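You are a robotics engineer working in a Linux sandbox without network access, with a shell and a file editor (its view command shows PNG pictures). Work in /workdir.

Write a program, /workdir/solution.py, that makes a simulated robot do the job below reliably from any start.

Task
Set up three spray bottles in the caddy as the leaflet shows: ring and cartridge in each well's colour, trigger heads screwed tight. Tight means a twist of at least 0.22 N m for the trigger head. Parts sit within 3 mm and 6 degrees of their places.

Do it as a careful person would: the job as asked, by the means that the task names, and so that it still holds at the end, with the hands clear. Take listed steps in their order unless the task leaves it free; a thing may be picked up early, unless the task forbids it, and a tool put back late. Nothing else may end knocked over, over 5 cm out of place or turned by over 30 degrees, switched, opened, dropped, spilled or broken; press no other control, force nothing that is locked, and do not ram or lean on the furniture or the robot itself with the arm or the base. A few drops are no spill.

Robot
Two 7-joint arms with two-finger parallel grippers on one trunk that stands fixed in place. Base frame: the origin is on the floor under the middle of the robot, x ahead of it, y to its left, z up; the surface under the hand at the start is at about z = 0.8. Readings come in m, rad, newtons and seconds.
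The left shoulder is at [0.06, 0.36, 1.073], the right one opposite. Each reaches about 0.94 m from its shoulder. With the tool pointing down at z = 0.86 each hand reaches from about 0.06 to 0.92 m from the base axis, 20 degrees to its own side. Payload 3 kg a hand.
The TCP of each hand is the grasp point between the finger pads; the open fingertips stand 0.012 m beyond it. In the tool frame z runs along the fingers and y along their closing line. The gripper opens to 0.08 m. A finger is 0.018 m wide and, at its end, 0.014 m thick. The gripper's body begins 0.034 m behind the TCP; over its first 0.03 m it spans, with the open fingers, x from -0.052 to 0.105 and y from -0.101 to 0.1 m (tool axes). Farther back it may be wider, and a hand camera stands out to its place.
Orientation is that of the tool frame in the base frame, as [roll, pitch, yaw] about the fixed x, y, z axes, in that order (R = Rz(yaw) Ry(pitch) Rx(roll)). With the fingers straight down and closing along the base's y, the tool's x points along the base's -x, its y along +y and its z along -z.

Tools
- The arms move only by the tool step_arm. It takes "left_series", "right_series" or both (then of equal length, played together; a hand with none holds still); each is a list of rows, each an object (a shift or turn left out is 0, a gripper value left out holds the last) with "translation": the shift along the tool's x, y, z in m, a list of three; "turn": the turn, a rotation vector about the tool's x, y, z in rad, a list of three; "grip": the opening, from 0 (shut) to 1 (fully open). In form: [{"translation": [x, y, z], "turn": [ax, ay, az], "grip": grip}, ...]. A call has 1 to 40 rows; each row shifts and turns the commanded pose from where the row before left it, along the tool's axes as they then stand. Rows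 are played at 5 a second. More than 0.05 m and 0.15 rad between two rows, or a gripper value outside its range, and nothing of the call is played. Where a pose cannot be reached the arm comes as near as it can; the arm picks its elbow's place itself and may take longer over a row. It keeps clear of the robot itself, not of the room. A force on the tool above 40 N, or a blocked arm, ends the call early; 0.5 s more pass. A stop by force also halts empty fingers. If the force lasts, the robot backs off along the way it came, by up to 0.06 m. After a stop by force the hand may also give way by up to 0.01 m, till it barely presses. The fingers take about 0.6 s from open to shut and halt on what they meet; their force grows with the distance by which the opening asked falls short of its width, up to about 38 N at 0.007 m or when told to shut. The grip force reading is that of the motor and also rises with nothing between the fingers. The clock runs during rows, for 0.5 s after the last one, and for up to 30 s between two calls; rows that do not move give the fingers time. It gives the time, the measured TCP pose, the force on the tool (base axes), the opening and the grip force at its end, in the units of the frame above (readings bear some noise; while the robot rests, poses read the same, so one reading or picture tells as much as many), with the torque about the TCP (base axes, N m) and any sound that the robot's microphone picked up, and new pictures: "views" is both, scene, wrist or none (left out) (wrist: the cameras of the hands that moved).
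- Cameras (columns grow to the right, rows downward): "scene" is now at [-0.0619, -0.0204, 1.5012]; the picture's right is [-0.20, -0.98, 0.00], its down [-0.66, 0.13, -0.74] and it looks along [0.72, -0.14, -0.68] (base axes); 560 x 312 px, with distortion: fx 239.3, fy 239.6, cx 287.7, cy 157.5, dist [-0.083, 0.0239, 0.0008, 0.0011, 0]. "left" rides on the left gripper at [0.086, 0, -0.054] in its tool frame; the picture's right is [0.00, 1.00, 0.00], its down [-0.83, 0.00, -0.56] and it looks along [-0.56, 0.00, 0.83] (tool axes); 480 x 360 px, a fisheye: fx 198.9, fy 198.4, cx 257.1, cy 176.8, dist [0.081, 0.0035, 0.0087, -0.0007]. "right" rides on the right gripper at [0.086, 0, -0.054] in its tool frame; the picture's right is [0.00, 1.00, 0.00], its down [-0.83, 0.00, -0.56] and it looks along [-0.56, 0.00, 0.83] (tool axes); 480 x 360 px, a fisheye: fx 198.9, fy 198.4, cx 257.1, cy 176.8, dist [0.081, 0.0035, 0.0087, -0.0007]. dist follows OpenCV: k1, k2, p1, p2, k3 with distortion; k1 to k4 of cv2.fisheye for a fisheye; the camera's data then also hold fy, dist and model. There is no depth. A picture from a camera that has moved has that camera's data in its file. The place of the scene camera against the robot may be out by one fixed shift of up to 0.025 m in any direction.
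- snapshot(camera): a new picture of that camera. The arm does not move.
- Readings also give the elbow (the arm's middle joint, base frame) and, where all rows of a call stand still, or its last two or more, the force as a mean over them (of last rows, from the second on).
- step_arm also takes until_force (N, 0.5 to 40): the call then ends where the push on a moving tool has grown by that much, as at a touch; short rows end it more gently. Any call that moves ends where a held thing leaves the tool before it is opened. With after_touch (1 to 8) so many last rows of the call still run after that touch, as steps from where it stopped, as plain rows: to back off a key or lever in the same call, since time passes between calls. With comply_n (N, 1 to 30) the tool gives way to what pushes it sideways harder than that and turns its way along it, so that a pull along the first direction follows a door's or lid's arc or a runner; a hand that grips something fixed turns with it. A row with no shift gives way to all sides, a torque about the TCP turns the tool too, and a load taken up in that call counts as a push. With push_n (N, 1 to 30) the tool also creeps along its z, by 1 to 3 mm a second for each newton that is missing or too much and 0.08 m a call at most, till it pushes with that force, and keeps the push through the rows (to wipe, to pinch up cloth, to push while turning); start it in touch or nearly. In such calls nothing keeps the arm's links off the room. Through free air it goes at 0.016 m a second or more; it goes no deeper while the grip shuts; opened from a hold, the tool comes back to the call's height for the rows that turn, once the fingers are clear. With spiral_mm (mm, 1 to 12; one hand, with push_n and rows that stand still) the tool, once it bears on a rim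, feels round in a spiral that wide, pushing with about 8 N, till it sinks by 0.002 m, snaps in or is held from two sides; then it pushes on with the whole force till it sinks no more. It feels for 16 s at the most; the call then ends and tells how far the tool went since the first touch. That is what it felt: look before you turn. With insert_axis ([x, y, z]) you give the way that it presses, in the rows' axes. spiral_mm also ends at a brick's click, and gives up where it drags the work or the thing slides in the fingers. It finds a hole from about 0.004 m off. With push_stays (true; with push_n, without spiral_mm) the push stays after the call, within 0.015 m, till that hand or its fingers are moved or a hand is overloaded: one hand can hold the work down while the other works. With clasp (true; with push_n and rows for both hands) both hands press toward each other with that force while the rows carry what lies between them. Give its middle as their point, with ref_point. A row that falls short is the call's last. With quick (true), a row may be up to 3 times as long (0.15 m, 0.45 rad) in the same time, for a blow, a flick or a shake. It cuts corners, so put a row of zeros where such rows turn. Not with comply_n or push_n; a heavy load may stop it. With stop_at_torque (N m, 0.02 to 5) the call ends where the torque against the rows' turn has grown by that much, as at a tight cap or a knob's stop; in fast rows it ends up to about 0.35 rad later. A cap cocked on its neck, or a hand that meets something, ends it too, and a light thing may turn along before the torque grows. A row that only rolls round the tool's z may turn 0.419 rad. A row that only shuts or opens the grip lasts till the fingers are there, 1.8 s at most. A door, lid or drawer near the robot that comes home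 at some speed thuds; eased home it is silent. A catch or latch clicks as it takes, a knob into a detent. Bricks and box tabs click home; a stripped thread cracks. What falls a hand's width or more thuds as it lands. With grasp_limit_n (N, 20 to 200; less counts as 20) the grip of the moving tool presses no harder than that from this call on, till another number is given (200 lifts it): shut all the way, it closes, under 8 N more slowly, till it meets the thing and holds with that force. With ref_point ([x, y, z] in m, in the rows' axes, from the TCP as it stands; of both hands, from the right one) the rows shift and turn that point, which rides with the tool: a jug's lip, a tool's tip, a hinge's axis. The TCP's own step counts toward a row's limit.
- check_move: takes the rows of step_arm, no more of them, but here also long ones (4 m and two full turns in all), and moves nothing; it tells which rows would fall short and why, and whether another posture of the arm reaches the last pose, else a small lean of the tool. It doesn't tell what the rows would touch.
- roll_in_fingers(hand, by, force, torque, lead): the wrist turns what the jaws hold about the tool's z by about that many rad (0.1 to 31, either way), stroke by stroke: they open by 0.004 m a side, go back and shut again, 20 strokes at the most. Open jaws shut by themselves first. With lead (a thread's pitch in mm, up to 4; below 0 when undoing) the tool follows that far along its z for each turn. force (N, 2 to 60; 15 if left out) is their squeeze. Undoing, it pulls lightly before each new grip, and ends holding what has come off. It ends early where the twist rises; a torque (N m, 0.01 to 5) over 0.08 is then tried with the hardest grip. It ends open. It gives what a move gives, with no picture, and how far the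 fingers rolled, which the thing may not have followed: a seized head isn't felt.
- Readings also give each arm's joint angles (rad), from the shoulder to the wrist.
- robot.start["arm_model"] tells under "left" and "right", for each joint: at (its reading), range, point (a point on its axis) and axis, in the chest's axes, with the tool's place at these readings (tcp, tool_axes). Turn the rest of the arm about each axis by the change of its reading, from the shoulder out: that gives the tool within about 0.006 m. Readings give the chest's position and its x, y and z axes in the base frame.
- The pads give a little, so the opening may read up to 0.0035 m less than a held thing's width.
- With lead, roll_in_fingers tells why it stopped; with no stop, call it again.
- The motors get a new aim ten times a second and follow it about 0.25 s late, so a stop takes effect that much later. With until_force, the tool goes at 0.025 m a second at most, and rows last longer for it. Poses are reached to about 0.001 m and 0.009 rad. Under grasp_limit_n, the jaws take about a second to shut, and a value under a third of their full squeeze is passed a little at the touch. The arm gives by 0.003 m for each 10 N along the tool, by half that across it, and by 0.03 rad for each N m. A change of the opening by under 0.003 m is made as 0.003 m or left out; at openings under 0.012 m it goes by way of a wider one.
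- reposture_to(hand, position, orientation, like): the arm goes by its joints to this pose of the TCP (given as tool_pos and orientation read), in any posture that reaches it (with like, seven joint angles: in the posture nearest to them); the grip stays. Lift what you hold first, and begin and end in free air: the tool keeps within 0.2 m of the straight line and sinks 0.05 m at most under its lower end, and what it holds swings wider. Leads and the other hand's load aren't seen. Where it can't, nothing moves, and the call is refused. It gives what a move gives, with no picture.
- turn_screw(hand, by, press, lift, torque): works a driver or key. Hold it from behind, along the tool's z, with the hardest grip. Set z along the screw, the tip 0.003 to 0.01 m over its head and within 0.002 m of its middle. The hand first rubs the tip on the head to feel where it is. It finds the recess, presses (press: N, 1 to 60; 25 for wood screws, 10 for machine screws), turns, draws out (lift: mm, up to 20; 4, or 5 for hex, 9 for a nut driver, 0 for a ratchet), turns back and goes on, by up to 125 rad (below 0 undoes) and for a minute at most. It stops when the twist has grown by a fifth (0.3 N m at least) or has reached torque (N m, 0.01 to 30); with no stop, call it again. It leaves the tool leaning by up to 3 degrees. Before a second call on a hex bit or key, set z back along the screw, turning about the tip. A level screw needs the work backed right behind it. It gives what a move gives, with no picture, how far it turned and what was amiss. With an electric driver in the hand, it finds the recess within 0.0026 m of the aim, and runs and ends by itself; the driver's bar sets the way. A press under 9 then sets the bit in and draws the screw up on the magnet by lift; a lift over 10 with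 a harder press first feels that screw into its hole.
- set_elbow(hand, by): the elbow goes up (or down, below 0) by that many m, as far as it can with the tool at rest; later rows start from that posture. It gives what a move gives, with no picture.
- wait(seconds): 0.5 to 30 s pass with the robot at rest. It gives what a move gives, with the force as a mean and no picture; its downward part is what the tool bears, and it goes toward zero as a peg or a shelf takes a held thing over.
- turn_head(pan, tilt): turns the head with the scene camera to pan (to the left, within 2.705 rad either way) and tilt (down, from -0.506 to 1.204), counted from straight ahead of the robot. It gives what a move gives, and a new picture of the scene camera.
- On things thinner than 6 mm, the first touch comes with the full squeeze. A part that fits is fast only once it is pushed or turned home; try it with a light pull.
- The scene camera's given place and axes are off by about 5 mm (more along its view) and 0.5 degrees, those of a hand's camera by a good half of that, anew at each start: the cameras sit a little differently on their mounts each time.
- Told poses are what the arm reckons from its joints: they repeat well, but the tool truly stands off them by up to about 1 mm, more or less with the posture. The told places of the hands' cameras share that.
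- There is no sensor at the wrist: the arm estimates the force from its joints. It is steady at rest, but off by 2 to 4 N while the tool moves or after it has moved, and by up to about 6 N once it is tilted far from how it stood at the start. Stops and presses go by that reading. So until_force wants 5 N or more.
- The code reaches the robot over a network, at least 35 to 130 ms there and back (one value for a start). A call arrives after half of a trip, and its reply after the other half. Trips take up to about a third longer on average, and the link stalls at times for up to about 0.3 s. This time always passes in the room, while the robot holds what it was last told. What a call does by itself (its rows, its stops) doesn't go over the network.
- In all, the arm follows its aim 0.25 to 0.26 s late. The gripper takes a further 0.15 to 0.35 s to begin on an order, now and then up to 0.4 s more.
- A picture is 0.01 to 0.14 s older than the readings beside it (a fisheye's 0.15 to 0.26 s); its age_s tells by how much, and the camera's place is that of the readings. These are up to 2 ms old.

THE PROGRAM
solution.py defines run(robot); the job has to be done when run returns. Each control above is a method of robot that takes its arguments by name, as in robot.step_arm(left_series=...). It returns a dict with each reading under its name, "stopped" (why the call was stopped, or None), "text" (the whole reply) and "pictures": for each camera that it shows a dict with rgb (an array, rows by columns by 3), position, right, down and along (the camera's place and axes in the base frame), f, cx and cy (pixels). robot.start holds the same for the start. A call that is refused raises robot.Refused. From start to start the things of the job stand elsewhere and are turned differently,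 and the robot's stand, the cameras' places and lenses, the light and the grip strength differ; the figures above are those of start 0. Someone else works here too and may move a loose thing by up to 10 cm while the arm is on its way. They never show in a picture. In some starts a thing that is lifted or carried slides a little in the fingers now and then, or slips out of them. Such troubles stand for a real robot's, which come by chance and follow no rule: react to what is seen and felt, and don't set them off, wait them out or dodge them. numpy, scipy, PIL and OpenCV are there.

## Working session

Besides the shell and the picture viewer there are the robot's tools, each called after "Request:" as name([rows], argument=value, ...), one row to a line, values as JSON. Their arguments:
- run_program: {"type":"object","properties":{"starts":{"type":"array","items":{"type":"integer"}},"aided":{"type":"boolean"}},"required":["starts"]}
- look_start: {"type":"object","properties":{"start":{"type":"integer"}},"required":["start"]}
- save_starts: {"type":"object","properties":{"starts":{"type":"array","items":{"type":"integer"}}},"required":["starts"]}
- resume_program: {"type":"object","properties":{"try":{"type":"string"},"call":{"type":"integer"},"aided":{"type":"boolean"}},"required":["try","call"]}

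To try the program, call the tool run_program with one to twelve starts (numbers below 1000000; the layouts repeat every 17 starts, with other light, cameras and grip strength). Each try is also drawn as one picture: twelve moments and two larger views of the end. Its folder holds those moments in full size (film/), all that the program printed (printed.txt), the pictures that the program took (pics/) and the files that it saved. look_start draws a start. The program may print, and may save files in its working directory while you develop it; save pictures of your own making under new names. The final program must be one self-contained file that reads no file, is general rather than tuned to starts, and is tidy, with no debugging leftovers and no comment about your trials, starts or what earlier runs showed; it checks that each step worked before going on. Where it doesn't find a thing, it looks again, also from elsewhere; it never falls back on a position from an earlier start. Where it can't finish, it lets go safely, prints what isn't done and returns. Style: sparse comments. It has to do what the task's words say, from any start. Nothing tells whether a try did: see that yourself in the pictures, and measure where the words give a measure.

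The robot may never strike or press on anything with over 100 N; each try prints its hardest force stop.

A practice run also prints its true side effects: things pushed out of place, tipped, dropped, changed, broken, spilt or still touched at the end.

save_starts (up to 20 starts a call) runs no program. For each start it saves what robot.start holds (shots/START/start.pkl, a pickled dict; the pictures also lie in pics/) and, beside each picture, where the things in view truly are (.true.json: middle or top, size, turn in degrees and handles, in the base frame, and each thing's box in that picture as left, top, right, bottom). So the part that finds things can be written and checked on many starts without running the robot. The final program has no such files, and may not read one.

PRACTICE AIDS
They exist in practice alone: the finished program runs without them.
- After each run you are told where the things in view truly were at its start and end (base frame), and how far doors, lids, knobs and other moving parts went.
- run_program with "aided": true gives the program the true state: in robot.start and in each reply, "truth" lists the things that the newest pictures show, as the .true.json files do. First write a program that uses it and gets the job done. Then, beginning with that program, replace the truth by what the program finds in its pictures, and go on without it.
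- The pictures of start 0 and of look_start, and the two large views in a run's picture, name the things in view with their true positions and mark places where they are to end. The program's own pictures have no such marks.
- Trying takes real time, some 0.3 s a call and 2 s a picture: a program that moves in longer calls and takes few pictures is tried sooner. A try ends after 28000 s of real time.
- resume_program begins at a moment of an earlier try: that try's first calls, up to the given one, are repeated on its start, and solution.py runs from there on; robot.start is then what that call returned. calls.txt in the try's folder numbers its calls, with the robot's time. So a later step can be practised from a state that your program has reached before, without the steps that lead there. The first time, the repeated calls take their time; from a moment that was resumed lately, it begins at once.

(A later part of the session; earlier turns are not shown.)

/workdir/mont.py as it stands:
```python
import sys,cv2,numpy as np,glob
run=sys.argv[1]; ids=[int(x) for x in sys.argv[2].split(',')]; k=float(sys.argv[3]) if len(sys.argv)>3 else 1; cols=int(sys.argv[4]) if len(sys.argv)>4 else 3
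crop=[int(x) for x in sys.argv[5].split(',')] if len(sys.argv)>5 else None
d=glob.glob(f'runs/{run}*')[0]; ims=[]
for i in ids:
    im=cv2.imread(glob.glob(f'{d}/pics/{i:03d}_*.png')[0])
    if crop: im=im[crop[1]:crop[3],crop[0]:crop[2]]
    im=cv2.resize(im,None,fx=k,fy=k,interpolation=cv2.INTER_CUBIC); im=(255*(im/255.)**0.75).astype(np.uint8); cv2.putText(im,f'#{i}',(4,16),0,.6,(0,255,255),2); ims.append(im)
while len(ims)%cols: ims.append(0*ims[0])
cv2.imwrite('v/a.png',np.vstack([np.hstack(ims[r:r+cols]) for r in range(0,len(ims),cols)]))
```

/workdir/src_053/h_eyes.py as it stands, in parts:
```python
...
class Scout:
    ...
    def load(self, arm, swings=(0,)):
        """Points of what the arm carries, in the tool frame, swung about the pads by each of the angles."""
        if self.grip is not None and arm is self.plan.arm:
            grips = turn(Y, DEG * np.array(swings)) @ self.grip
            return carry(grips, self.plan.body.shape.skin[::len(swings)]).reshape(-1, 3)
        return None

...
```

Request:
run_program(starts=[236,242,243,244,245,246,247,248,249,250,251,252])

```text
start 236: the program ran to its end; ended at 894 s after 437 calls; force stops 0; side effects: none; picture: runs/053_start236/film.png
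truly, at the start (base frame, m): square bottle middle [0.53, -0.153, 0.87], turned -37.0 degrees; red code ring middle [0.736, -0.572, 0.818], turned -179.0 degrees; red refill cartridge middle [0.559, -0.299, 0.836], turned 137.0 degrees; square bottle middle [0.706, 0.098, 0.87], turned 44.0 degrees; blue code ring middle [0.81, -0.533, 0.818], turned 117.0 degrees; blue refill cartridge middle [0.717, -0.324, 0.836], turned 172.0 degrees; square bottle middle [0.545, 0.091, 0.87], turned -142.0 degrees; green code ring middle [0.698, -0.479, 0.818], turned -90.0 degrees; green refill cartridge middle [0.657, -0.536, 0.836], turned -113.0 degrees; trigger head middle [0.736, -0.385, 0.836], turned -110.0 degrees; trigger head middle [0.817, -0.253, 0.833], turned 34.0 degrees; trigger head middle [0.819, -0.353, 0.836], turned -97.0 degrees; bottle caddy leaflet middle [0.652, 0.416, 0.933], turned -87.0 degrees; bottle caddy middle [0.635, -0.23, 0.833], turned -90.0 degrees; bottle caddy board middle [0.67, -0.23, 0.863], turned -90.0 degrees
truly, at the end (base frame, m): square bottle middle [0.635, -0.33, 0.874], turned -5.0 degrees; red code ring middle [0.636, -0.13, 0.908], turned -110.0 degrees; red refill cartridge middle [0.636, -0.13, 0.911], turned 114.0 degrees; square bottle middle [0.636, -0.13, 0.874], turned 85.0 degrees; blue code ring middle [0.636, -0.23, 0.908], turned -125.0 degrees; blue refill cartridge middle [0.636, -0.23, 0.911], turned 52.0 degrees; square bottle middle [0.636, -0.23, 0.874], turned 175.0 degrees; green code ring middle [0.635, -0.33, 0.908], turned -65.0 degrees; green refill cartridge middle [0.635, -0.33, 0.911], turned -134.0 degrees; trigger head middle [0.622, -0.33, 0.904], turned -91.0 degrees; trigger head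 middle [0.622, -0.23, 0.904], turned -91.0 degrees; trigger head middle [0.623, -0.13, 0.904], turned -90.0 degrees
truly, parts that move: blue trigger turns from 0 (shut) to 30 (open) degrees: -0 at the start, -0 to -0 on the way, -0 at the end; kitchen cleaner trigger turns from 0 (shut) to 20 (open) degrees: -0 at the start, -0 to -0 on the way, -0 at the end; right double base unit door turns from 0 (shut) to 108 (open) degrees: 0 at the start, 0 to 0 on the way, 0 at the end; left double base unit door turns from 0 (shut) to 108 (open) degrees: 0 at the start, 0 to 0 on the way, 0 at the end; top drawer slides from 0 (shut) to 475 (open) mm: 0 at the start, 0 to 0 on the way, 0 at the end; blue nozzle turns from 0 (shut) to 90 (open) degrees: 0 at the start, 0 to 0 on the way, 0 at the end
All three bottles are set up.

start 242: the program ran to its end; ended at 1226 s after 573 calls; force stops 0; side effects: none; picture: runs/053_start242/film.png
truly, at the start (base frame, m): square bottle middle [0.875, 0.009, 0.87], turned -5.0 degrees; red code ring middle [0.565, -0.369, 0.818], turned -40.0 degrees; red refill cartridge middle [0.593, -0.512, 0.836], turned -11.0 degrees; square bottle middle [0.599, 0.005, 0.87], turned 77.0 degrees; blue code ring middle [0.776, -0.346, 0.818], turned -21.0 degrees; blue refill cartridge middle [0.676, -0.551, 0.836], turned 12.0 degrees; square bottle middle [0.715, 0.051, 0.87], turned -99.0 degrees; green code ring middle [0.74, -0.551, 0.818], turned -119.0 degrees; green refill cartridge middle [0.844, -0.443, 0.836], turned -3.0 degrees; trigger head middle [0.716, 0.191, 0.834], turned 80.0 degrees; trigger head middle [0.606, -0.194, 0.836], turned 100.0 degrees; trigger head middle [0.877, -0.175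, 0.835], turned -179.0 degrees; bottle caddy middle [0.685, -0.18, 0.833], turned -90.0 degrees; bottle caddy board middle [0.72, -0.18, 0.863], turned -90.0 degrees; bottle caddy leaflet middle [0.731, 0.484, 0.933], turned -88.0 degrees
truly, at the end (base frame, m): square bottle middle [0.686, -0.079, 0.874], turned -96.0 degrees; red code ring middle [0.687, -0.08, 0.908], turned 19.0 degrees; red refill cartridge middle [0.686, -0.08, 0.911], turned 89.0 degrees; square bottle middle [0.685, -0.279, 0.874], turned 84.0 degrees; blue code ring middle [0.686, -0.18, 0.908], turned -115.0 degrees; blue refill cartridge middle [0.686, -0.18, 0.911], turned -18.0 degrees; square bottle middle [0.686, -0.179, 0.874], turned -95.0 degrees; green code ring middle [0.685, -0.28, 0.908], turned -71.0 degrees; trigger head middle [0.672, -0.279, 0.904], turned -93.0 degrees; trigger head middle [0.673, -0.079, 0.904], turned -92.0 degrees; trigger head middle [0.672, -0.179, 0.904], turned -93.0 degrees
truly, parts that move: blue trigger turns from 0 (shut) to 30 (open) degrees: -0 at the start, -0 to -0 on the way, -0 at the end; kitchen cleaner trigger turns from 0 (shut) to 20 (open) degrees: -0 at the start, -0 to -0 on the way, -0 at the end; left double base unit door turns from 0 (shut) to 108 (open) degrees: 0 at the start, 0 to 0 on the way, 0 at the end; blue nozzle turns from 0 (shut) to 90 (open) degrees: 0 at the start, 0 to 0 on the way, 0 at the end; right double base unit door turns from 0 (shut) to 108 (open) degrees: 0 at the start, 0 to 0 on the way, 0 at the end; top drawer slides from 0 (shut) to 475 (open) mm: 0 at the start, 0 to 0 on the way, 0 at the end
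Trying again: the right hand was stopped or lost its part on the way up.
Trying again: the head slipped out of the fingers.
All three bottles are set up.

start 243: the program ran to its end; ended at 1078 s after 535 calls; force stops 0; side effects: none; picture: runs/053_start243/film.png
truly, at the start (base frame, m): square bottle middle [0.681, 0.097, 0.87], turned 34.0 degrees; red code ring middle [0.773, -0.289, 0.818], turned -5.0 degrees; red refill cartridge middle [0.682, -0.619, 0.836], turned -98.0 degrees; square bottle middle [0.765, 0.043, 0.87], turned -95.0 degrees; blue code ring middle [0.504, -0.496, 0.816], turned -62.0 degrees; blue refill cartridge middle [0.66, -0.566, 0.836], turned 176.0 degrees; square bottle middle [0.541, 0.096, 0.87], turned 149.0 degrees; green code ring middle [0.52, -0.62, 0.815], turned 118.0 degrees; green refill cartridge middle [0.55, -0.243, 0.836], turned -68.0 degrees; trigger head middle [0.746, -0.202, 0.836], turned -141.0 degrees; trigger head middle [0.562, -0.125, 0.836], turned -136.0 degrees; trigger head middle [0.535, -0.384, 0.836], turned 66.0 degrees; bottle caddy middle [0.635, -0.23, 0.833], turned -90.0 degrees; bottle caddy leaflet middle [0.675, 0.423, 0.933], turned -94.0 degrees; bottle caddy board middle [0.67, -0.23, 0.863], turned -90.0 degrees
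truly, at the end (base frame, m): square bottle middle [0.633, -0.232, 0.874], turned 0.0 degrees; red code ring middle [0.633, -0.132, 0.908], turned -25.0 degrees; red refill cartridge middle [0.633, -0.132, 0.911], turned -129.0 degrees; square bottle middle [0.633, -0.132, 0.874], turned -95.0 degrees; blue code ring middle [0.633, -0.232, 0.908], turned -73.0 degrees; square bottle middle [0.634, -0.332, 0.874], turned -180.0 degrees; green code ring middle [0.634, -0.333, 0.908], turned 170.0 degrees; trigger head middle [0.62, -0.233, 0.904], turned -86.0 degrees; trigger head middle [0.621, -0.333, 0.904], turned -86.0 degrees; trigger head middle [0.62, -0.131, 0.904], turned -92.0 degrees
truly, parts that move: blue trigger turns from 0 (shut) to 30 (open) degrees: -0 at the start, -0 to -0 on the way, -0 at the end; top drawer slides from 0 (shut) to 475 (open) mm: 0 at the start, 0 to 0 on the way, 0 at the end; right double base unit door turns from 0 (shut) to 108 (open) degrees: 0 at the start, 0 to 0 on the way, 0 at the end; left double base unit door turns from 0 (shut) to 108 (open) degrees: 0 at the start, 0 to 0 on the way, 0 at the end; kitchen cleaner trigger turns from 0 (shut) to 20 (open) degrees: -0 at the start, -0 to -0 on the way, -0 at the end; blue nozzle turns from 0 (shut) to 90 (open) degrees: 0 at the start, 0 to 0 on the way, 0 at the end
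Trying again: the red ring is not where it was put.
Trying again: the red cartridge is no longer where it was.
Trying again: the head is no longer where it was.
Trying again: the head is no longer where it was.
All three bottles are set up.

start 244: the program ran to its end; ended at 968 s after 465 calls; force stops 1, the hardest at 40 N; side effects: none; picture: runs/053_start244/film.png
truly, at the start (base frame, m): square bottle middle [0.677, -0.064, 0.87], turned 75.0 degrees; red code ring middle [0.587, -0.616, 0.818], turned -171.0 degrees; red refill cartridge middle [0.713, -0.457, 0.836], turned -1.0 degrees; square bottle middle [0.585, 0.098, 0.87], turned -22.0 degrees; blue code ring middle [0.644, -0.257, 0.818], turned -84.0 degrees; blue refill cartridge middle [0.715, -0.391, 0.836], turned -170.0 degrees; square bottle middle [0.677, 0.022, 0.87], turned -113.0 degrees; green code ring middle [0.481, -0.626, 0.816], turned -13.0 degrees; green refill cartridge middle [0.42, -0.598, 0.836], turned -11.0 degrees; trigger head middle [0.609, -0.153, 0.836], turned 66.0 degrees; trigger head middle [0.732, -0.314, 0.838], turned -51.0 degrees; trigger head middle [0.421, -0.294, 0.836], turned 29.0 degrees; bottle caddy middle [0.535, -0.23, 0.833], turned -90.0 degrees; bottle caddy board middle [0.57, -0.23, 0.863], turned -90.0 degrees; bottle caddy leaflet middle [0.594, 0.411, 0.933], turned -88.0 degrees
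truly, at the end (base frame, m): square bottle middle [0.535, -0.229, 0.874], turned 85.0 degrees; red code ring middle [0.535, -0.129, 0.908], turned -95.0 degrees; red refill cartridge middle [0.535, -0.129, 0.911], turned -50.0 degrees; square bottle middle [0.535, -0.129, 0.874], turned -5.0 degrees; blue code ring middle [0.535, -0.23, 0.908], turned 142.0 degrees; blue refill cartridge middle [0.534, -0.229, 0.911], turned -51.0 degrees; square bottle middle [0.534, -0.329, 0.874], turned 175.0 degrees; green code ring middle [0.534, -0.329, 0.908], turned 144.0 degrees; green refill cartridge middle [0.534, -0.329, 0.911], turned -20.0 degrees; trigger head middle [0.522, -0.128, 0.904], turned -94.0 degrees; trigger head middle [0.522, -0.228, 0.904], turned -94.0 degrees; trigger head middle [0.521, -0.329, 0.904], turned -90.0 degrees
truly, parts that move: blue nozzle turns from 0 (shut) to 90 (open) degrees: 0 at the start, 0 to 0 on the way, 0 at the end; blue trigger turns from 0 (shut) to 30 (open) degrees: -0 at the start, -0 to -0 on the way, -0 at the end; right double base unit door turns from 0 (shut) to 108 (open) degrees: 0 at the start, 0 to 0 on the way, 0 at the end; kitchen cleaner trigger turns from 0 (shut) to 20 (open) degrees: -0 at the start, -0 to -0 on the way, -0 at the end; left double base unit door turns from 0 (shut) to 108 (open) degrees: 0 at the start, 0 to 0 on the way, 0 at the end
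All three bottles are set up.

start 245: the program ran to its end; ended at 2460 s after 945 calls; force stops 0; side effects: caddy head0 on the floor; picture: runs/053_start245/film.png
truly, at the start (base frame, m): square bottle middle [0.652, 0.059, 0.87], turned 98.0 degrees; red code ring middle [0.454, -0.319, 0.816], turned 11.0 degrees; red refill cartridge middle [0.485, -0.59, 0.836], turned -49.0 degrees; square bottle middle [0.534, 0.079, 0.87], turned -120.0 degrees; blue code ring middle [0.774, -0.553, 0.818], turned -162.0 degrees; blue refill cartridge middle [0.723, -0.482, 0.836], turned -151.0 degrees; square bottle middle [0.763, -0.212, 0.87], turned 103.0 degrees; green code ring middle [0.614, -0.657, 0.818], turned -77.0 degrees; green refill cartridge middle [0.718, -0.698, 0.812], turned -171.0 degrees; trigger head middle [0.474, -0.236, 0.836], turned 70.0 degrees; trigger head middle [0.702, -0.314, 0.836], turned -82.0 degrees; trigger head middle [0.78, -0.413, 0.836], turned -100.0 degrees; bottle caddy middle [0.585, -0.28, 0.833], turned -90.0 degrees; bottle caddy board middle [0.62, -0.28, 0.863], turned -90.0 degrees; bottle caddy leaflet middle [0.629, 0.345, 0.933], turned -89.0 degrees; blue nozzle middle [0.978, -0.027, 1.068], turned to 0.0 degrees (shut 0.0, open 90.0)
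truly, at the end (base frame, m): square bottle middle [0.583, -0.38, 0.874], turned 90.0 degrees; red code ring middle [0.585, -0.18, 0.908], turned -13.0 degrees; red refill cartridge middle [0.585, -0.18, 0.911], turned -57.0 degrees; square bottle middle [0.585, -0.18, 0.874], turned 179.0 degrees; blue code ring middle [0.584, -0.281, 0.908], turned -160.0 degrees; square bottle middle [0.584, -0.28, 0.874], turned 85.0 degrees; green code ring middle [0.583, -0.38, 0.908], turned -91.0 degrees; green refill cartridge middle [0.583, -0.379, 0.911], turned 121.0 degrees; trigger head middle [-0.222, 0.139, 0.024], turned 68.0 degrees; trigger head middle [0.573, -0.046, 0.839], turned -94.0 degrees; trigger head middle [0.571, -0.28, 0.904], turned -93.0 degrees
truly, parts that move: blue nozzle turns from 0 (shut) to 90 (open) degrees: 0 at the start, 0 to 0 on the way, 0 at the end; blue trigger turns from 0 (shut) to 30 (open) degrees: -0 at the start, -0 to -0 on the way, -0 at the end; top drawer slides from 0 (shut) to 475 (open) mm: 0 at the start, 0 to 0 on the way, 0 at the end; left double base unit door turns from 0 (shut) to 108 (open) degrees: 0 at the start, 0 to 0 on the way, 0 at the end; right double base unit door turns from 0 (shut) to 108 (open) degrees: 0 at the start, 0 to 0 on the way, 0 at the end; kitchen cleaner trigger turns from 0 (shut) to 20 (open) degrees: -0 at the start, -0 to -0 on the way, -0 at the end
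Trying again: the right hand was stopped or lost its part on the way up.
Trying again: the head is no longer where it was.
Trying again: the right arm did not get there (stopped (right hand): the held thing left the tool; the commanded pose is now the measured one).
Trying again: the right arm did not get there (stopped (right hand): the held thing left the tool; the commanded pose is now the measured one).
Trying again: the head is no longer where it was.
Trying again: the hand met something on its way to the head.
Trying again: the head is no longer where it was.
Trying again: the head is no longer where it was.
Trying again: the head is no longer where it was.
Trying again: the head is no longer where it was.
Trying again: the head is no longer where it was.
Not done: head of the red well, head of the green well.

start 246: the program ran to its end; ended at 924 s after 450 calls; force stops 0; side effects: none; picture: runs/053_start246/film.png
truly, at the start (base frame, m): square bottle middle [0.515, 0.236, 0.87], turned -36.0 degrees; red code ring middle [0.5, -0.18, 0.818], turned 108.0 degrees; red refill cartridge middle [0.774, -0.356, 0.836], turned 166.0 degrees; square bottle middle [0.721, 0.1, 0.87], turned -1.0 degrees; blue code ring middle [0.489, -0.291, 0.818], turned 21.0 degrees; blue refill cartridge middle [0.66, -0.548, 0.812], turned -178.0 degrees; square bottle middle [0.713, 0.202, 0.87], turned -86.0 degrees; green code ring middle [0.507, -0.489, 0.818], turned 53.0 degrees; green refill cartridge middle [0.618, -0.467, 0.836], turned 62.0 degrees; trigger head middle [0.478, 0.027, 0.836], turned 41.0 degrees; trigger head middle [0.694, 0.025, 0.836], turned -101.0 degrees; trigger head middle [0.513, -0.056, 0.836], turned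 -124.0 degrees; bottle caddy middle [0.585, -0.13, 0.833], turned -90.0 degrees; bottle caddy board middle [0.62, -0.13, 0.863], turned -90.0 degrees; bottle caddy leaflet middle [0.59, 0.543, 0.933], turned -90.0 degrees
truly, at the end (base frame, m): square bottle middle [0.584, -0.23, 0.874], turned -2.0 degrees; red code ring middle [0.585, -0.03, 0.908], turned -45.0 degrees; red refill cartridge middle [0.584, -0.03, 0.911], turned 112.0 degrees; square bottle middle [0.584, -0.13, 0.874], turned -5.0 degrees; blue code ring middle [0.584, -0.13, 0.908], turned 46.0 degrees; blue refill cartridge middle [0.584, -0.13, 0.911], turned -108.0 degrees; square bottle middle [0.584, -0.03, 0.874], turned -95.0 degrees; green code ring middle [0.584, -0.23, 0.908], turned 109.0 degrees; green refill cartridge middle [0.584, -0.23, 0.911], turned 34.0 degrees; trigger head middle [0.571, -0.231, 0.904], turned -86.0 degrees; trigger head middle [0.571, -0.129, 0.904], turned -92.0 degrees; trigger head middle [0.571, -0.029, 0.904], turned -92.0 degrees
truly, parts that move: blue trigger turns from 0 (shut) to 30 (open) degrees: -0 at the start, -0 to -0 on the way, -0 at the end; top drawer slides from 0 (shut) to 475 (open) mm: 0 at the start, 0 to 0 on the way, 0 at the end; right double base unit door turns from 0 (shut) to 108 (open) degrees: 0 at the start, 0 to 0 on the way, 0 at the end; left double base unit door turns from 0 (shut) to 108 (open) degrees: 0 at the start, 0 to 0 on the way, 0 at the end; kitchen cleaner trigger turns from 0 (shut) to 20 (open) degrees: -0 at the start, -0 to -0 on the way, -0 at the end; blue nozzle turns from 0 (shut) to 90 (open) degrees: 0 at the start, 0 to 0 on the way, 0 at the end
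All three bottles are set up.

start 247: the program ran to its end; ended at 898 s after 433 calls; force stops 0; side effects: none; picture: runs/053_start247/film.png
truly, at the start (base frame, m): square bottle middle [0.721, 0.001, 0.87], turned -139.0 degrees; red code ring middle [0.45, -0.199, 0.815], turned 32.0 degrees; red refill cartridge middle [0.525, -0.379, 0.836], turned -95.0 degrees; square bottle middle [0.771, 0.164, 0.87], turned 64.0 degrees; blue code ring middle [0.478, -0.02, 0.818], turned 51.0 degrees; blue refill cartridge middle [0.75, -0.166, 0.836], turned -53.0 degrees; square bottle middle [0.515, 0.283, 0.87], turned 116.0 degrees; green code ring middle [0.738, -0.393, 0.818], turned -104.0 degrees; green refill cartridge middle [0.514, -0.452, 0.836], turned 63.0 degrees; trigger head middle [0.472, -0.092, 0.837], turned -161.0 degrees; trigger head middle [0.744, -0.27, 0.847], turned 5.0 degrees; trigger head middle [0.672, -0.49, 0.82], turned -82.0 degrees; bottle caddy middle [0.585, -0.08, 0.833], turned -90.0 degrees; bottle caddy board middle [0.62, -0.08, 0.863], turned -90.0 degrees; bottle caddy leaflet middle [0.606, 0.556, 0.933], turned -99.0 degrees; sponge middle [0.89, -0.16, 0.816]
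truly, at the end (base frame, m): square bottle middle [0.585, -0.18, 0.874], turned -95.0 degrees; red code ring middle [0.586, 0.02, 0.908], turned 17.0 degrees; red refill cartridge middle [0.586, 0.021, 0.911], turned -145.0 degrees; square bottle middle [0.586, 0.02, 0.874], turned 85.0 degrees; blue code ring middle [0.586, -0.081, 0.908], turned -96.0 degrees; blue refill cartridge middle [0.585, -0.08, 0.911], turned -52.0 degrees; square bottle middle [0.585, -0.081, 0.874], turned -1.0 degrees; green code ring middle [0.585, -0.18, 0.908], turned -128.0 degrees; green refill cartridge middle [0.584, -0.179, 0.911], turned 26.0 degrees; trigger head middle [0.572, -0.081, 0.904], turned -88.0 degrees; trigger head middle [0.572, -0.18, 0.904], turned -90.0 degrees; trigger head middle [0.573, 0.021, 0.904], turned -93.0 degrees
truly, parts that move: kitchen cleaner trigger turns from 0 (shut) to 20 (open) degrees: -0 at the start, -0 to -0 on the way, -0 at the end; blue trigger turns from 0 (shut) to 30 (open) degrees: -0 at the start, -0 to -0 on the way, -0 at the end; top drawer slides from 0 (shut) to 475 (open) mm: 0 at the start, 0 to 0 on the way, 0 at the end; left double base unit door turns from 0 (shut) to 108 (open) degrees: 0 at the start, 0 to 0 on the way, 0 at the end; right double base unit door turns from 0 (shut) to 108 (open) degrees: 0 at the start, 0 to 0 on the way, 0 at the end; blue nozzle turns from 0 (shut) to 90 (open) degrees: 0 at the start, 0 to 0 on the way, 0 at the end
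All three bottles are set up.

start 248: the program ran to its end; ended at 913 s after 452 calls; force stops 0; side effects: none; picture: runs/053_start248/film.png
truly, at the start (base frame, m): square bottle middle [0.521, 0.127, 0.87], turned -12.0 degrees; red code ring middle [0.639, -0.444, 0.818], turned -171.0 degrees; red refill cartridge middle [0.519, -0.535, 0.836], turned 51.0 degrees; square bottle middle [0.63, 0.197, 0.87], turned 165.0 degrees; blue code ring middle [0.814, -0.491, 0.818], turned -126.0 degrees; blue refill cartridge middle [0.738, -0.294, 0.836], turned -16.0 degrees; square bottle middle [0.767, -0.104, 0.87], turned -45.0 degrees; green code ring middle [0.684, -0.56, 0.818], turned 104.0 degrees; green refill cartridge middle [0.741, -0.602, 0.812], turned -5.0 degrees; trigger head middle [0.528, -0.066, 0.836], turned 59.0 degrees; trigger head middle [0.777, 0.058, 0.833], turned 0.0 degrees; trigger head middle [0.771, -0.396, 0.836], turned 170.0 degrees; bottle caddy middle [0.635, -0.18, 0.833], turned -90.0 degrees; bottle caddy board middle [0.67, -0.18, 0.863], turned -90.0 degrees; bottle caddy leaflet middle [0.658, 0.472, 0.933], turned -96.0 degrees
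truly, at the end (base frame, m): square bottle middle [0.636, -0.08, 0.874], turned -6.0 degrees; red code ring middle [0.636, -0.079, 0.908], turned -128.0 degrees; red refill cartridge middle [0.637, -0.079, 0.911], turned 33.0 degrees; square bottle middle [0.636, -0.18, 0.874], turned -5.0 degrees; blue code ring middle [0.636, -0.18, 0.908], turned -43.0 degrees; blue refill cartridge middle [0.636, -0.18, 0.911], turned -134.0 degrees; square bottle middle [0.635, -0.28, 0.874], turned -5.0 degrees; green code ring middle [0.636, -0.279, 0.908], turned 169.0 degrees; trigger head middle [0.623, -0.079, 0.904], turned -91.0 degrees; trigger head middle [0.622, -0.279, 0.904], turned -92.0 degrees; trigger head middle [0.623, -0.179, 0.904], turned -93.0 degrees
truly, parts that move: blue nozzle turns from 0 (shut) to 90 (open) degrees: 0 at the start, 0 to 0 on the way, 0 at the end; blue trigger turns from 0 (shut) to 30 (open) degrees: -0 at the start, -0 to -0 on the way, -0 at the end; top drawer slides from 0 (shut) to 475 (open) mm: 0 at the start, 0 to 0 on the way, 0 at the end; right double base unit door turns from 0 (shut) to 108 (open) degrees: 0 at the start, 0 to 0 on the way, 0 at the end; kitchen cleaner trigger turns from 0 (shut) to 20 (open) degrees: -0 at the start, -0 to -0 on the way, -0 at the end; left double base unit door turns from 0 (shut) to 108 (open) degrees: 0 at the start, 0 to 0 on the way, 0 at the end
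All three bottles are set up.

start 249: the program ran to its end; ended at 1317 s after 642 calls; force stops 0; side effects: none; picture: runs/053_start249/film.png
truly, at the start (base frame, m): square bottle middle [0.583, -0.19, 0.87], turned -51.0 degrees; red code ring middle [0.889, -0.372, 0.815], turned 143.0 degrees; red refill cartridge middle [0.571, -0.278, 0.836], turned 79.0 degrees; square bottle middle [0.706, 0.136, 0.87], turned -118.0 degrees; blue code ring middle [0.782, -0.597, 0.818], turned -103.0 degrees; blue refill cartridge middle [0.874, -0.555, 0.836], turned 25.0 degrees; square bottle middle [0.71, 0.015, 0.87], turned 143.0 degrees; green code ring middle [0.611, -0.618, 0.818], turned -179.0 degrees; green refill cartridge middle [0.906, -0.287, 0.812], turned -88.0 degrees; trigger head middle [0.814, 0.068, 0.836], turned -115.0 degrees; trigger head middle [0.771, -0.236, 0.836], turned 67.0 degrees; trigger head middle [0.57, -0.368, 0.836], turned 54.0 degrees; bottle caddy middle [0.685, -0.23, 0.833], turned -90.0 degrees; bottle caddy leaflet middle [0.67, 0.428, 0.933], turned -82.0 degrees; bottle caddy board middle [0.72, -0.23, 0.863], turned -90.0 degrees
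truly, at the end (base frame, m): square bottle middle [0.685, -0.329, 0.874], turned -5.0 degrees; red code ring middle [0.685, -0.13, 0.908], turned 154.0 degrees; red refill cartridge middle [0.686, -0.129, 0.911], turned 39.0 degrees; square bottle middle [0.686, -0.129, 0.874], turned 84.0 degrees; blue code ring middle [0.685, -0.229, 0.908], turned -47.0 degrees; blue refill cartridge middle [0.685, -0.23, 0.911], turned 74.0 degrees; square bottle middle [0.685, -0.229, 0.874], turned 175.0 degrees; green code ring middle [0.685, -0.33, 0.908], turned -107.0 degrees; green refill cartridge middle [0.685, -0.33, 0.911], turned 14.0 degrees; trigger head middle [0.672, -0.129, 0.904], turned -91.0 degrees; trigger head middle [0.672, -0.229, 0.904], turned -91.0 degrees; trigger head middle [0.671, -0.329, 0.904], turned -91.0 degrees
truly, parts that move: blue trigger turns from 0 (shut) to 30 (open) degrees: -0 at the start, -0 to -0 on the way, -0 at the end; right double base unit door turns from 0 (shut) to 108 (open) degrees: 0 at the start, 0 to 0 on the way, 0 at the end; left double base unit door turns from 0 (shut) to 108 (open) degrees: 0 at the start, 0 to 0 on the way, 0 at the end; top drawer slides from 0 (shut) to 475 (open) mm: 0 at the start, 0 to 0 on the way, 0 at the end; kitchen cleaner trigger turns from 0 (shut) to 20 (open) degrees: -0 at the start, -0 to -0 on the way, -0 at the end
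Trying again: the right arm did not get there (stopped (right hand): the held thing left the tool; the commanded pose is now the measured one).
Trying again: the head is no longer where it was.
Trying again: the head slipped back into its stand.
All three bottles are set up.

start 250: the program ran to its end; ended at 1140 s after 618 calls; force stops 0; side effects: none; picture: runs/053_start250/film.png
truly, at the start (base frame, m): square bottle middle [0.647, 0.131, 0.87], turned -14.0 degrees; red code ring middle [0.662, -0.615, 0.818], turned 102.0 degrees; red refill cartridge middle [0.741, -0.283, 0.836], turned 134.0 degrees; square bottle middle [0.533, 0.143, 0.87], turned -49.0 degrees; blue code ring middle [0.573, -0.511, 0.818], turned 6.0 degrees; blue refill cartridge middle [0.749, -0.455, 0.836], turned -71.0 degrees; square bottle middle [0.736, 0.07, 0.87], turned -112.0 degrees; green code ring middle [0.501, -0.573, 0.818], turned -10.0 degrees; green refill cartridge middle [0.759, -0.593, 0.836], turned 74.0 degrees; trigger head middle [0.771, -0.181, 0.844], turned -42.0 degrees; trigger head middle [0.469, -0.129, 0.832], turned 60.0 degrees; trigger head middle [0.48, -0.371, 0.836], turned 72.0 degrees; bottle caddy leaflet middle [0.643, 0.425, 0.933], turned -90.0 degrees; bottle caddy middle [0.585, -0.23, 0.833], turned -90.0 degrees; bottle caddy board middle [0.62, -0.23, 0.863], turned -90.0 degrees; spray head middle [0.971, -0.028, 0.945], turned -97.0 degrees
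truly, at the end (base frame, m): square bottle middle [0.586, -0.23, 0.874], turned -5.0 degrees; red code ring middle [0.586, -0.13, 0.908], turned 161.0 degrees; red refill cartridge middle [0.586, -0.13, 0.911], turned -103.0 degrees; square bottle middle [0.585, -0.33, 0.874], turned 85.0 degrees; blue code ring middle [0.586, -0.229, 0.908], turned 59.0 degrees; blue refill cartridge middle [0.585, -0.229, 0.911], turned -135.0 degrees; square bottle middle [0.586, -0.13, 0.874], turned 174.0 degrees; green code ring middle [0.585, -0.329, 0.908], turned 59.0 degrees; green refill cartridge middle [0.585, -0.33, 0.911], turned 40.0 degrees; trigger head middle [0.573, -0.129, 0.904], turned -92.0 degrees; trigger head middle [0.572, -0.33, 0.904], turned -90.0 degrees; trigger head middle [0.572, -0.229, 0.904], turned -91.0 degrees
truly, parts that move: top drawer slides from 0 (shut) to 475 (open) mm: 0 at the start, 0 to 0 on the way, 0 at the end; blue nozzle turns from 0 (shut) to 90 (open) degrees: 0 at the start, 0 to 0 on the way, 0 at the end; blue trigger turns from 0 (shut) to 30 (open) degrees: -0 at the start, -0 to -0 on the way, -0 at the end; right double base unit door turns from 0 (shut) to 108 (open) degrees: 0 at the start, 0 to 0 on the way, 0 at the end; kitchen cleaner trigger turns from 0 (shut) to 20 (open) degrees: -0 at the start, -0 to -0 on the way, -0 at the end; left double base unit door turns from 0 (shut) to 108 (open) degrees: 0 at the start, 0 to 0 on the way, 0 at the end
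Trying again: the left hand was stopped or lost its part on the way up.
Trying again: the bottle does not go into its place.
Trying again: the bottle does not go into its place.
Trying again: the bottle does not go into its place.
Trying again: the bottle does not go into its place.
Trying again: the bottle is not where it was put.
Trying again: the right arm did not get there (stopped (right hand): the held thing left the tool; the commanded pose is now the measured one).
All three bottles are set up.

start 251: the program ran to its end; ended at 930 s after 455 calls; force stops 1, the hardest at 40 N; side effects: none; picture: runs/053_start251/film.png
truly, at the start (base frame, m): square bottle middle [0.433, 0.137, 0.87], turned 89.0 degrees; red code ring middle [0.458, -0.303, 0.818], turned 156.0 degrees; red refill cartridge middle [0.557, -0.423, 0.836], turned 120.0 degrees; square bottle middle [0.413, -0.006, 0.87], turned 23.0 degrees; blue code ring middle [0.479, -0.559, 0.818], turned 20.0 degrees; blue refill cartridge middle [0.574, -0.561, 0.836], turned -65.0 degrees; square bottle middle [0.532, 0.054, 0.87], turned -26.0 degrees; green code ring middle [0.431, -0.458, 0.818], turned -44.0 degrees; green refill cartridge middle [0.703, -0.55, 0.836], turned -7.0 degrees; trigger head middle [0.668, -0.11, 0.836], turned 140.0 degrees; trigger head middle [0.654, 0.026, 0.836], turned 51.0 degrees; trigger head middle [0.648, -0.293, 0.836], turned -175.0 degrees; bottle caddy middle [0.535, -0.18, 0.833], turned -90.0 degrees; bottle caddy board middle [0.57, -0.18, 0.863], turned -90.0 degrees; bottle caddy leaflet middle [0.526, 0.471, 0.933], turned -83.0 degrees; measuring jug middle [0.875, 0.2, 0.872], turned 110.0 degrees
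truly, at the end (base frame, m): square bottle middle [0.535, -0.079, 0.874], turned 85.0 degrees; red code ring middle [0.535, -0.079, 0.908], turned -60.0 degrees; red refill cartridge middle [0.535, -0.079, 0.911], turned 80.0 degrees; square bottle middle [0.535, -0.179, 0.874], turned -5.0 degrees; blue code ring middle [0.535, -0.179, 0.908], turned 94.0 degrees; blue refill cartridge middle [0.535, -0.179, 0.911], turned -95.0 degrees; square bottle middle [0.535, -0.279, 0.874], turned -5.0 degrees; green code ring middle [0.534, -0.279, 0.908], turned 10.0 degrees; green refill cartridge middle [0.535, -0.279, 0.911], turned -50.0 degrees; trigger head middle [0.522, -0.178, 0.904], turned -94.0 degrees; trigger head middle [0.521, -0.279, 0.904], turned -89.0 degrees; trigger head middle [0.522, -0.079, 0.904], turned -92.0 degrees; bottle caddy leaflet middle [0.526, 0.471, 0.933], turned -83.0 degrees
truly, parts that move: blue trigger turns from 0 (shut) to 30 (open) degrees: -0 at the start, -0 to -0 on the way, -0 at the end; kitchen cleaner trigger turns from 0 (shut) to 20 (open) degrees: -0 at the start, -0 to -0 on the way, -0 at the end; left double base unit door turns from 0 (shut) to 108 (open) degrees: 0 at the start, 0 to 0 on the way, 0 at the end; top drawer slides from 0 (shut) to 475 (open) mm: 0 at the start, 0 to 0 on the way, 0 at the end; right double base unit door turns from 0 (shut) to 108 (open) degrees: 0 at the start, 0 to 0 on the way, 0 at the end; blue nozzle turns from 0 (shut) to 90 (open) degrees: 0 at the start, 0 to 0 on the way, 0 at the end
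All three bottles are set up.

start 252: the program ran to its end; ended at 974 s after 456 calls; force stops 0; side effects: none; picture: runs/053_start252/film.png
truly, at the start (base frame, m): square bottle middle [0.416, -0.118, 0.87], turned 83.0 degrees; red code ring middle [0.526, -0.458, 0.818], turned 45.0 degrees; red refill cartridge middle [0.419, -0.332, 0.836], turned 67.0 degrees; square bottle middle [0.452, 0.271, 0.825], turned -179.0 degrees; blue code ring middle [0.626, -0.541, 0.818], turned 53.0 degrees; blue refill cartridge middle [0.69, -0.468, 0.836], turned -82.0 degrees; square bottle middle [0.478, 0.089, 0.87], turned -39.0 degrees; green code ring middle [0.436, -0.225, 0.818], turned 171.0 degrees; green refill cartridge middle [0.641, -0.234, 0.836], turned 0.0 degrees; trigger head middle [0.724, -0.276, 0.824], turned -13.0 degrees; trigger head middle [0.611, 0.08, 0.836], turned 161.0 degrees; trigger head middle [0.609, -0.113, 0.836], turned 84.0 degrees; bottle caddy middle [0.535, -0.18, 0.833], turned -90.0 degrees; bottle caddy board middle [0.57, -0.18, 0.863], turned -90.0 degrees; blue nozzle middle [0.928, 0.073, 1.068], turned to 0.0 degrees (shut 0.0, open 90.0); blue trigger middle [0.928, 0.073, 1.032], turned to -0.0 degrees (shut 0.0, open 30.0)
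truly, at the end (base frame, m): square bottle middle [0.535, -0.28, 0.874], turned 85.0 degrees; red code ring middle [0.536, -0.08, 0.908], turned 106.0 degrees; red refill cartridge middle [0.535, -0.08, 0.911], turned 92.0 degrees; square bottle middle [0.535, -0.08, 0.874], turned -5.0 degrees; blue code ring middle [0.535, -0.179, 0.908], turned 123.0 degrees; square bottle middle [0.535, -0.18, 0.874], turned -95.0 degrees; green code ring middle [0.535, -0.28, 0.908], turned -120.0 degrees; green refill cartridge middle [0.535, -0.279, 0.911], turned -141.0 degrees; trigger head middle [0.522, -0.28, 0.904], turned -88.0 degrees; trigger head middle [0.522, -0.18, 0.904], turned -90.0 degrees; trigger head middle [0.522, -0.079, 0.904], turned -93.0 degrees
truly, parts that move: blue nozzle turns from 0 (shut) to 90 (open) degrees: 0 at the start, 0 to 0 on the way, 0 at the end; blue trigger turns from 0 (shut) to 30 (open) degrees: -0 at the start, -0 to -0 on the way, -0 at the end; kitchen cleaner trigger turns from 0 (shut) to 20 (open) degrees: -0 at the start, -0 to -0 on the way, -0 at the end; left double base unit door turns from 0 (shut) to 108 (open) degrees: 0 at the start, 0 to 0 on the way, 0 at the end; top drawer slides from 0 (shut) to 475 (open) mm: 0 at the start, 0 to 0 on the way, 0 at the end; second drawer slides from 0 (shut) to 475 (open) mm: 0 at the start, 0 to 0 on the way, 0 at the end; third drawer slides from 0 (shut) to 475 (open) mm: 0 at the start, 0 to 0 on the way, 0 at the end; right double base unit door turns from 0 (shut) to 108 (open) degrees: 0 at the start, 0 to 0 on the way, 0 at the end
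Trying again: the hand met something on its way to the blue ring.
All three bottles are set up.
```

```bash
cd /workdir && python - <<'E'
import glob,json,os
import numpy as np
d='runs/053_start245'
L=[l.split() for l in open(d+'/calls.txt')]
pics=sorted(glob.glob(d+'/pics/*.json'))[3:]
snaps=[l for l in L if l[3]=='snapshot']
print(len(pics),len(snaps))
out=[]
for f,s in zip(pics,snaps):
    p=json.load(open(f)); out.append(f"#{os.path.basename(f)[:-5].replace('_right','').replace('_left','L')} c{s[0]} {float(s[1]):.0f}s ({p['position'][0]:.2f},{p['position'][1]:.2f},{p['position'][2]:.2f})")
pics=sorted(zip(out,snaps),key=lambda x:int(x[1][0]))
print('; '.join(o for o,s in pics if int(s[0])>200 and int(s[0])<720))
E
```

```text
215 215
#205 c202 385s (0.40,-0.60,0.98); #213 c205 390s (0.50,-0.18,1.06); #220 c208 394s (0.50,-0.18,1.07); #225 c211 398s (0.71,-0.83,0.92); #236 c215 405s (0.71,-0.59,1.07); #239 c224 421s (0.59,-0.72,1.08); #242 c231 434s (0.71,-0.84,1.08); #245 c238 444s (0.83,-0.71,1.09); #250 c246 465s (0.69,-0.84,0.93); #259 c251 475s (0.60,-0.40,1.10); #267 c256 486s (0.63,-0.46,1.06); #274 c264 498s (0.75,-0.55,0.92); #283 c270 514s (0.68,-0.45,1.15); #289 c275 525s (0.72,-0.44,1.09); #294 c281 537s (0.70,-0.51,1.02); #302 c299 589s (0.82,-0.42,1.09); #309 c304 604s (0.61,-0.36,1.17); #314 c309 612s (0.56,-0.37,1.10); #321 c312 616s (0.56,-0.36,1.10); #340 c315 620s (0.50,-0.26,1.09); #346 c318 624s (0.40,-0.15,0.96); #351 c323 643s (0.47,-0.11,1.07); #354 c335 667s (0.35,-0.23,1.07); #357 c338 671s (0.47,-0.36,1.08); #360 c341 675s (0.60,-0.24,1.08); #366 c344 679s (0.40,-0.37,0.92); #378 c347 712s (0.45,-0.12,1.07); #381 c350 715s (0.32,-0.25,1.07); #385 c354 721s (0.45,-0.37,1.07); #388 c357 723s (0.58,-0.25,1.07); #392 c360 727s (0.72,-0.28,1.11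); #395 c364 734s (0.62,-0.58,1.11); #399 c370 744s (0.48,-0.28,1.11); #402 c374 751s (0.50,-0.58,1.11); #405 c377 754s (0.62,-0.46,1.11); #409L c380 758s (0.55,-0.01,1.17); #415L c385 780s (0.70,0.03,1.19); #420L c388 784s (0.41,0.14,1.17); #423L c391 789s (0.46,-0.17,1.12); #426L c394 793s (0.60,0.01,1.14); #431 c400 832s (0.80,-0.12,1.08); #434 c403 836s (0.67,-0.24,1.08); #437 c406 841s (0.80,-0.37,1.07); #441 c409 844s (0.89,-0.25,1.10); #447 c414 884s (0.45,-0.39,1.07); #451 c417 888s (0.32,-0.52,1.07); #454 c420 892s (0.45,-0.64,1.07); #457 c426 902s (0.57,-0.52,1.07); #463L c432 941s (0.47,0.20,1.08); #466L c435 945s (0.34,0.08,1.08); #469L c438 949s (0.47,-0.05,1.08); #475 c441 953s (0.59,0.08,1.07); #482 c445 987s (0.58,-0.15,1.08); #485 c448 989s (0.46,-0.28,1.07); #488 c457 1013s (0.58,-0.41,1.07); #491 c462 1027s (0.71,-0.28,1.07); #496 c466 1032s (0.75,-0.36,0.97); #499 c477 1055s (0.75,-0.36,0.97); #508 c482 1064s (0.54,-0.09,0.97); #513 c485 1068s (0.52,-0.09,0.97); #517 c488 1072s (0.43,-0.09,0.92); #529L c492 1106s (0.58,-0.02,1.08); #534 c499 1117s (0.45,-0.14,1.07); #537 c502 1121s (0.58,-0.27,1.08); #540 c505 1125s (0.70,-0.14,1.08); #545 c508 1129s (0.81,-0.46,1.09); #552 c511 1162s (0.73,-0.27,1.08); #555 c514 1166s (0.60,-0.40,1.07); #558 c518 1171s (0.73,-0.53,1.08); #561 c521 1174s (0.86,-0.40,1.08); #565 c524 1179s (0.71,-0.33,1.11); #568 c529 1188s (0.57,-0.57,1.12); #572 c535 1198s (0.50,-0.23,1.12); #575 c539 1205s (0.52,-0.53,1.12); #578 c542 1208s (0.67,-0.48,1.11); #583L c545 1212s (0.50,0.01,1.17); #589L c549 1232s (0.71,-0.03,1.17); #593L c552 1236s (0.43,0.19,1.17); #596L c555 1240s (0.49,-0.13,1.12); #599L c558 1244s (0.65,-0.01,1.14); #604 c564 1285s (0.79,-0.48,1.07); #607 c567 1289s (0.67,-0.61,1.08); #610 c570 1293s (0.78,-0.73,1.08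); #613 c573 1297s (0.91,-0.61,1.09); #619 c578 1337s (0.44,-0.40,1.07); #622 c582 1343s (0.31,-0.52,1.08); #626 c585 1347s (0.44,-0.65,1.08); #629 c588 1351s (0.56,-0.52,1.08); #634L c593 1391s (0.56,0.02,1.08); #638 c597 1397s (0.43,-0.10,1.07); #641 c600 1401s (0.55,-0.23,1.08); #644 c603 1405s (0.68,-0.10,1.07); #650L c609 1445s (0.45,0.03,1.08); #654 c612 1449s (0.32,-0.10,1.07); #657 c615 1453s (0.45,-0.23,1.08); #660 c618 1457s (0.57,-0.10,1.07); #666 c625 1497s (0.58,-0.15,1.08); #669 c632 1514s (0.46,-0.28,1.07); #672 c636 1520s (0.58,-0.41,1.08); #676 c639 1524s (0.71,-0.28,1.08); #683 c642 1528s (0.58,-0.04,0.98); #690L c646 1563s (0.59,0.07,1.08); #694 c653 1574s (0.46,-0.05,1.07); #697 c656 1578s (0.58,-0.18,1.08); #700 c659 1582s (0.71,-0.05,1.08); #705 c662 1586s (0.77,-0.48,1.10); #712 c665 1620s (0.73,-0.27,1.08); #715 c668 1623s (0.60,-0.39,1.07); #718 c672 1629s (0.73,-0.52,1.08); #721 c675 1632s (0.86,-0.39,1.07); #724 c678 1637s (0.66,-0.24,1.22); #727 c683 1647s (0.67,-0.57,1.11); #731 c686 1651s (0.50,-0.33,1.11); #734 c690 1658s (0.52,-0.63,1.12); #737 c693 1662s (0.57,-0.48,1.11); #743L c696 1666s (0.60,0.01,1.17); #746L c699 1682s (0.69,0.08,1.18); #750L c702 1687s (0.43,0.09,1.17); #753L c705 1691s (0.46,-0.22,1.12); #756L c711 1700s (0.55,-0.01,1.14); #759L c717 1739s (0.44,0.14,1.08)
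```

View /workdir/runs/053_start245/film.png

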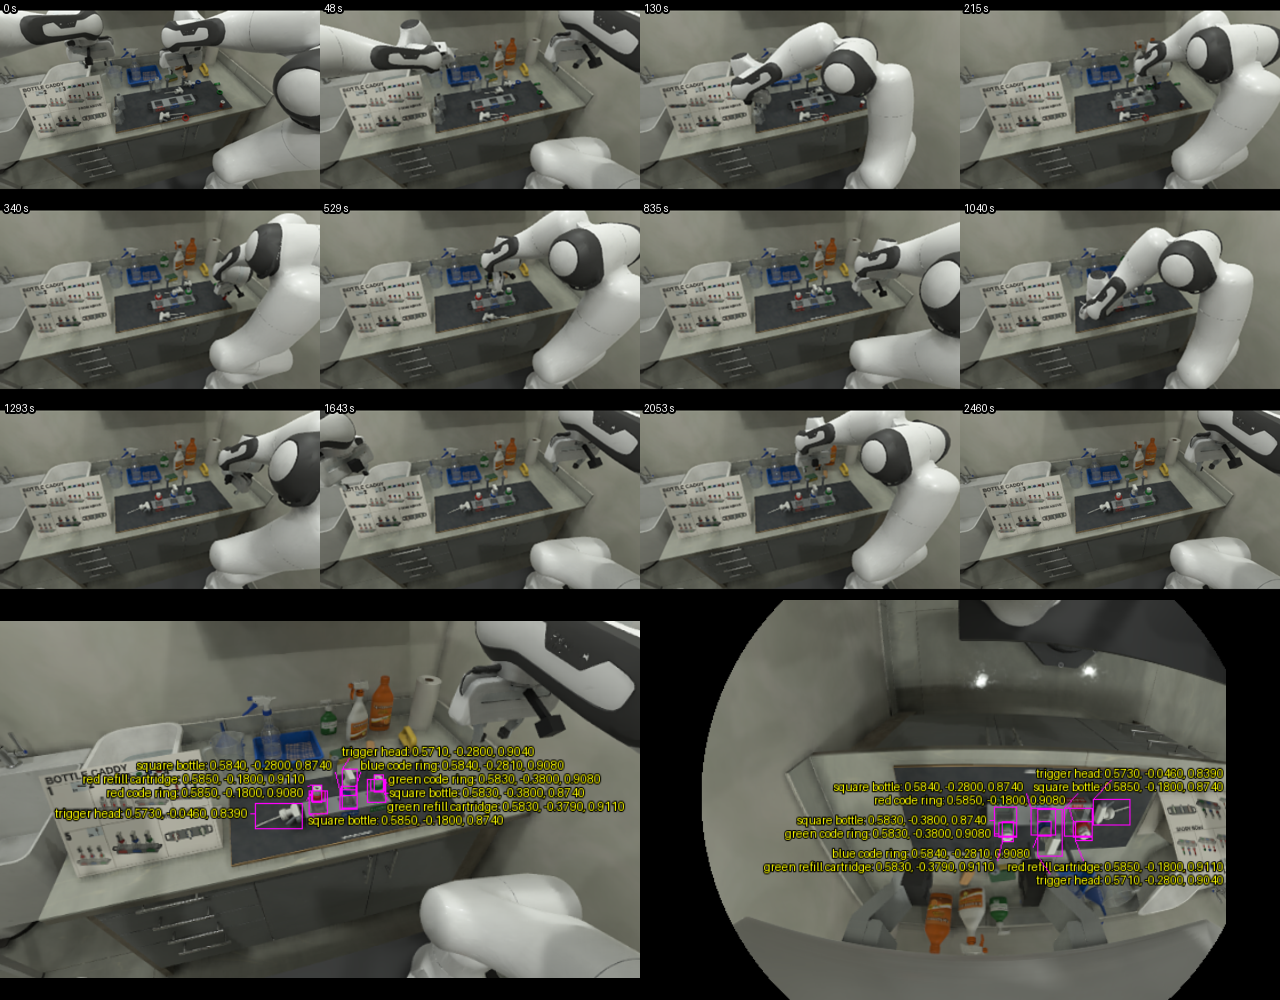

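```bash
cd /workdir && python mont.py 053_start245 346,351,360,366,378,388,496,499,508,513,517,529,545,683,705 0.7 5; python - <<'E'
d='/workdir/runs/053_start245'
L=[l.split() for l in open(d+'/calls.txt')]
print(' '.join(f"{l[0]}:{float(l[1]):.0f}{l[3][:2]}" for l in L[296:345]))
print(' '.join(f"{l[0]}:{float(l[1]):.0f}{l[3][:2]}" for l in L[440:490]))
E
```

```text
297:588st 298:589wa 299:589sn 300:600re 301:601re 302:602st 303:604wa 304:604sn 305:607st 306:609re 307:610st 308:612wa 309:612sn 310:615re 311:616wa 312:616sn 313:619re 314:620wa 315:620sn 316:623re 317:624wa 318:624sn 319:639re 320:641re 321:642st 322:643wa 323:643sn 324:646st 325:648st 326:651st 327:652st 328:654re 329:655wa 330:659st 331:662re 332:664re 333:666st 334:667wa 335:667sn 336:670re 337:671wa 338:671sn 339:674re 340:675wa 341:675sn 342:678re 343:679wa 344:679sn 345:711re
441:953sn 442:985re 443:986st 444:987wa 445:987sn 446:988st 447:989wa 448:989sn 449:996st 450:997st 451:1005st 452:1006re 453:1008re 454:1010re 455:1012re 456:1012wa 457:1013sn 458:1018st 459:1019st 460:1026st 461:1027wa 462:1027sn 463:1030re 464:1031st 465:1032wa 466:1032sn 467:1035st 468:1036st 469:1040st 470:1041re 471:1043re 472:1045wa 473:1048st 474:1050re 475:1054re 476:1055wa 477:1055sn 478:1058re 479:1061re 480:1063st 481:1064wa 482:1064sn 483:1067re 484:1068wa 485:1068sn 486:1071re 487:1072wa 488:1072sn 489:1103re 490:1105st
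```

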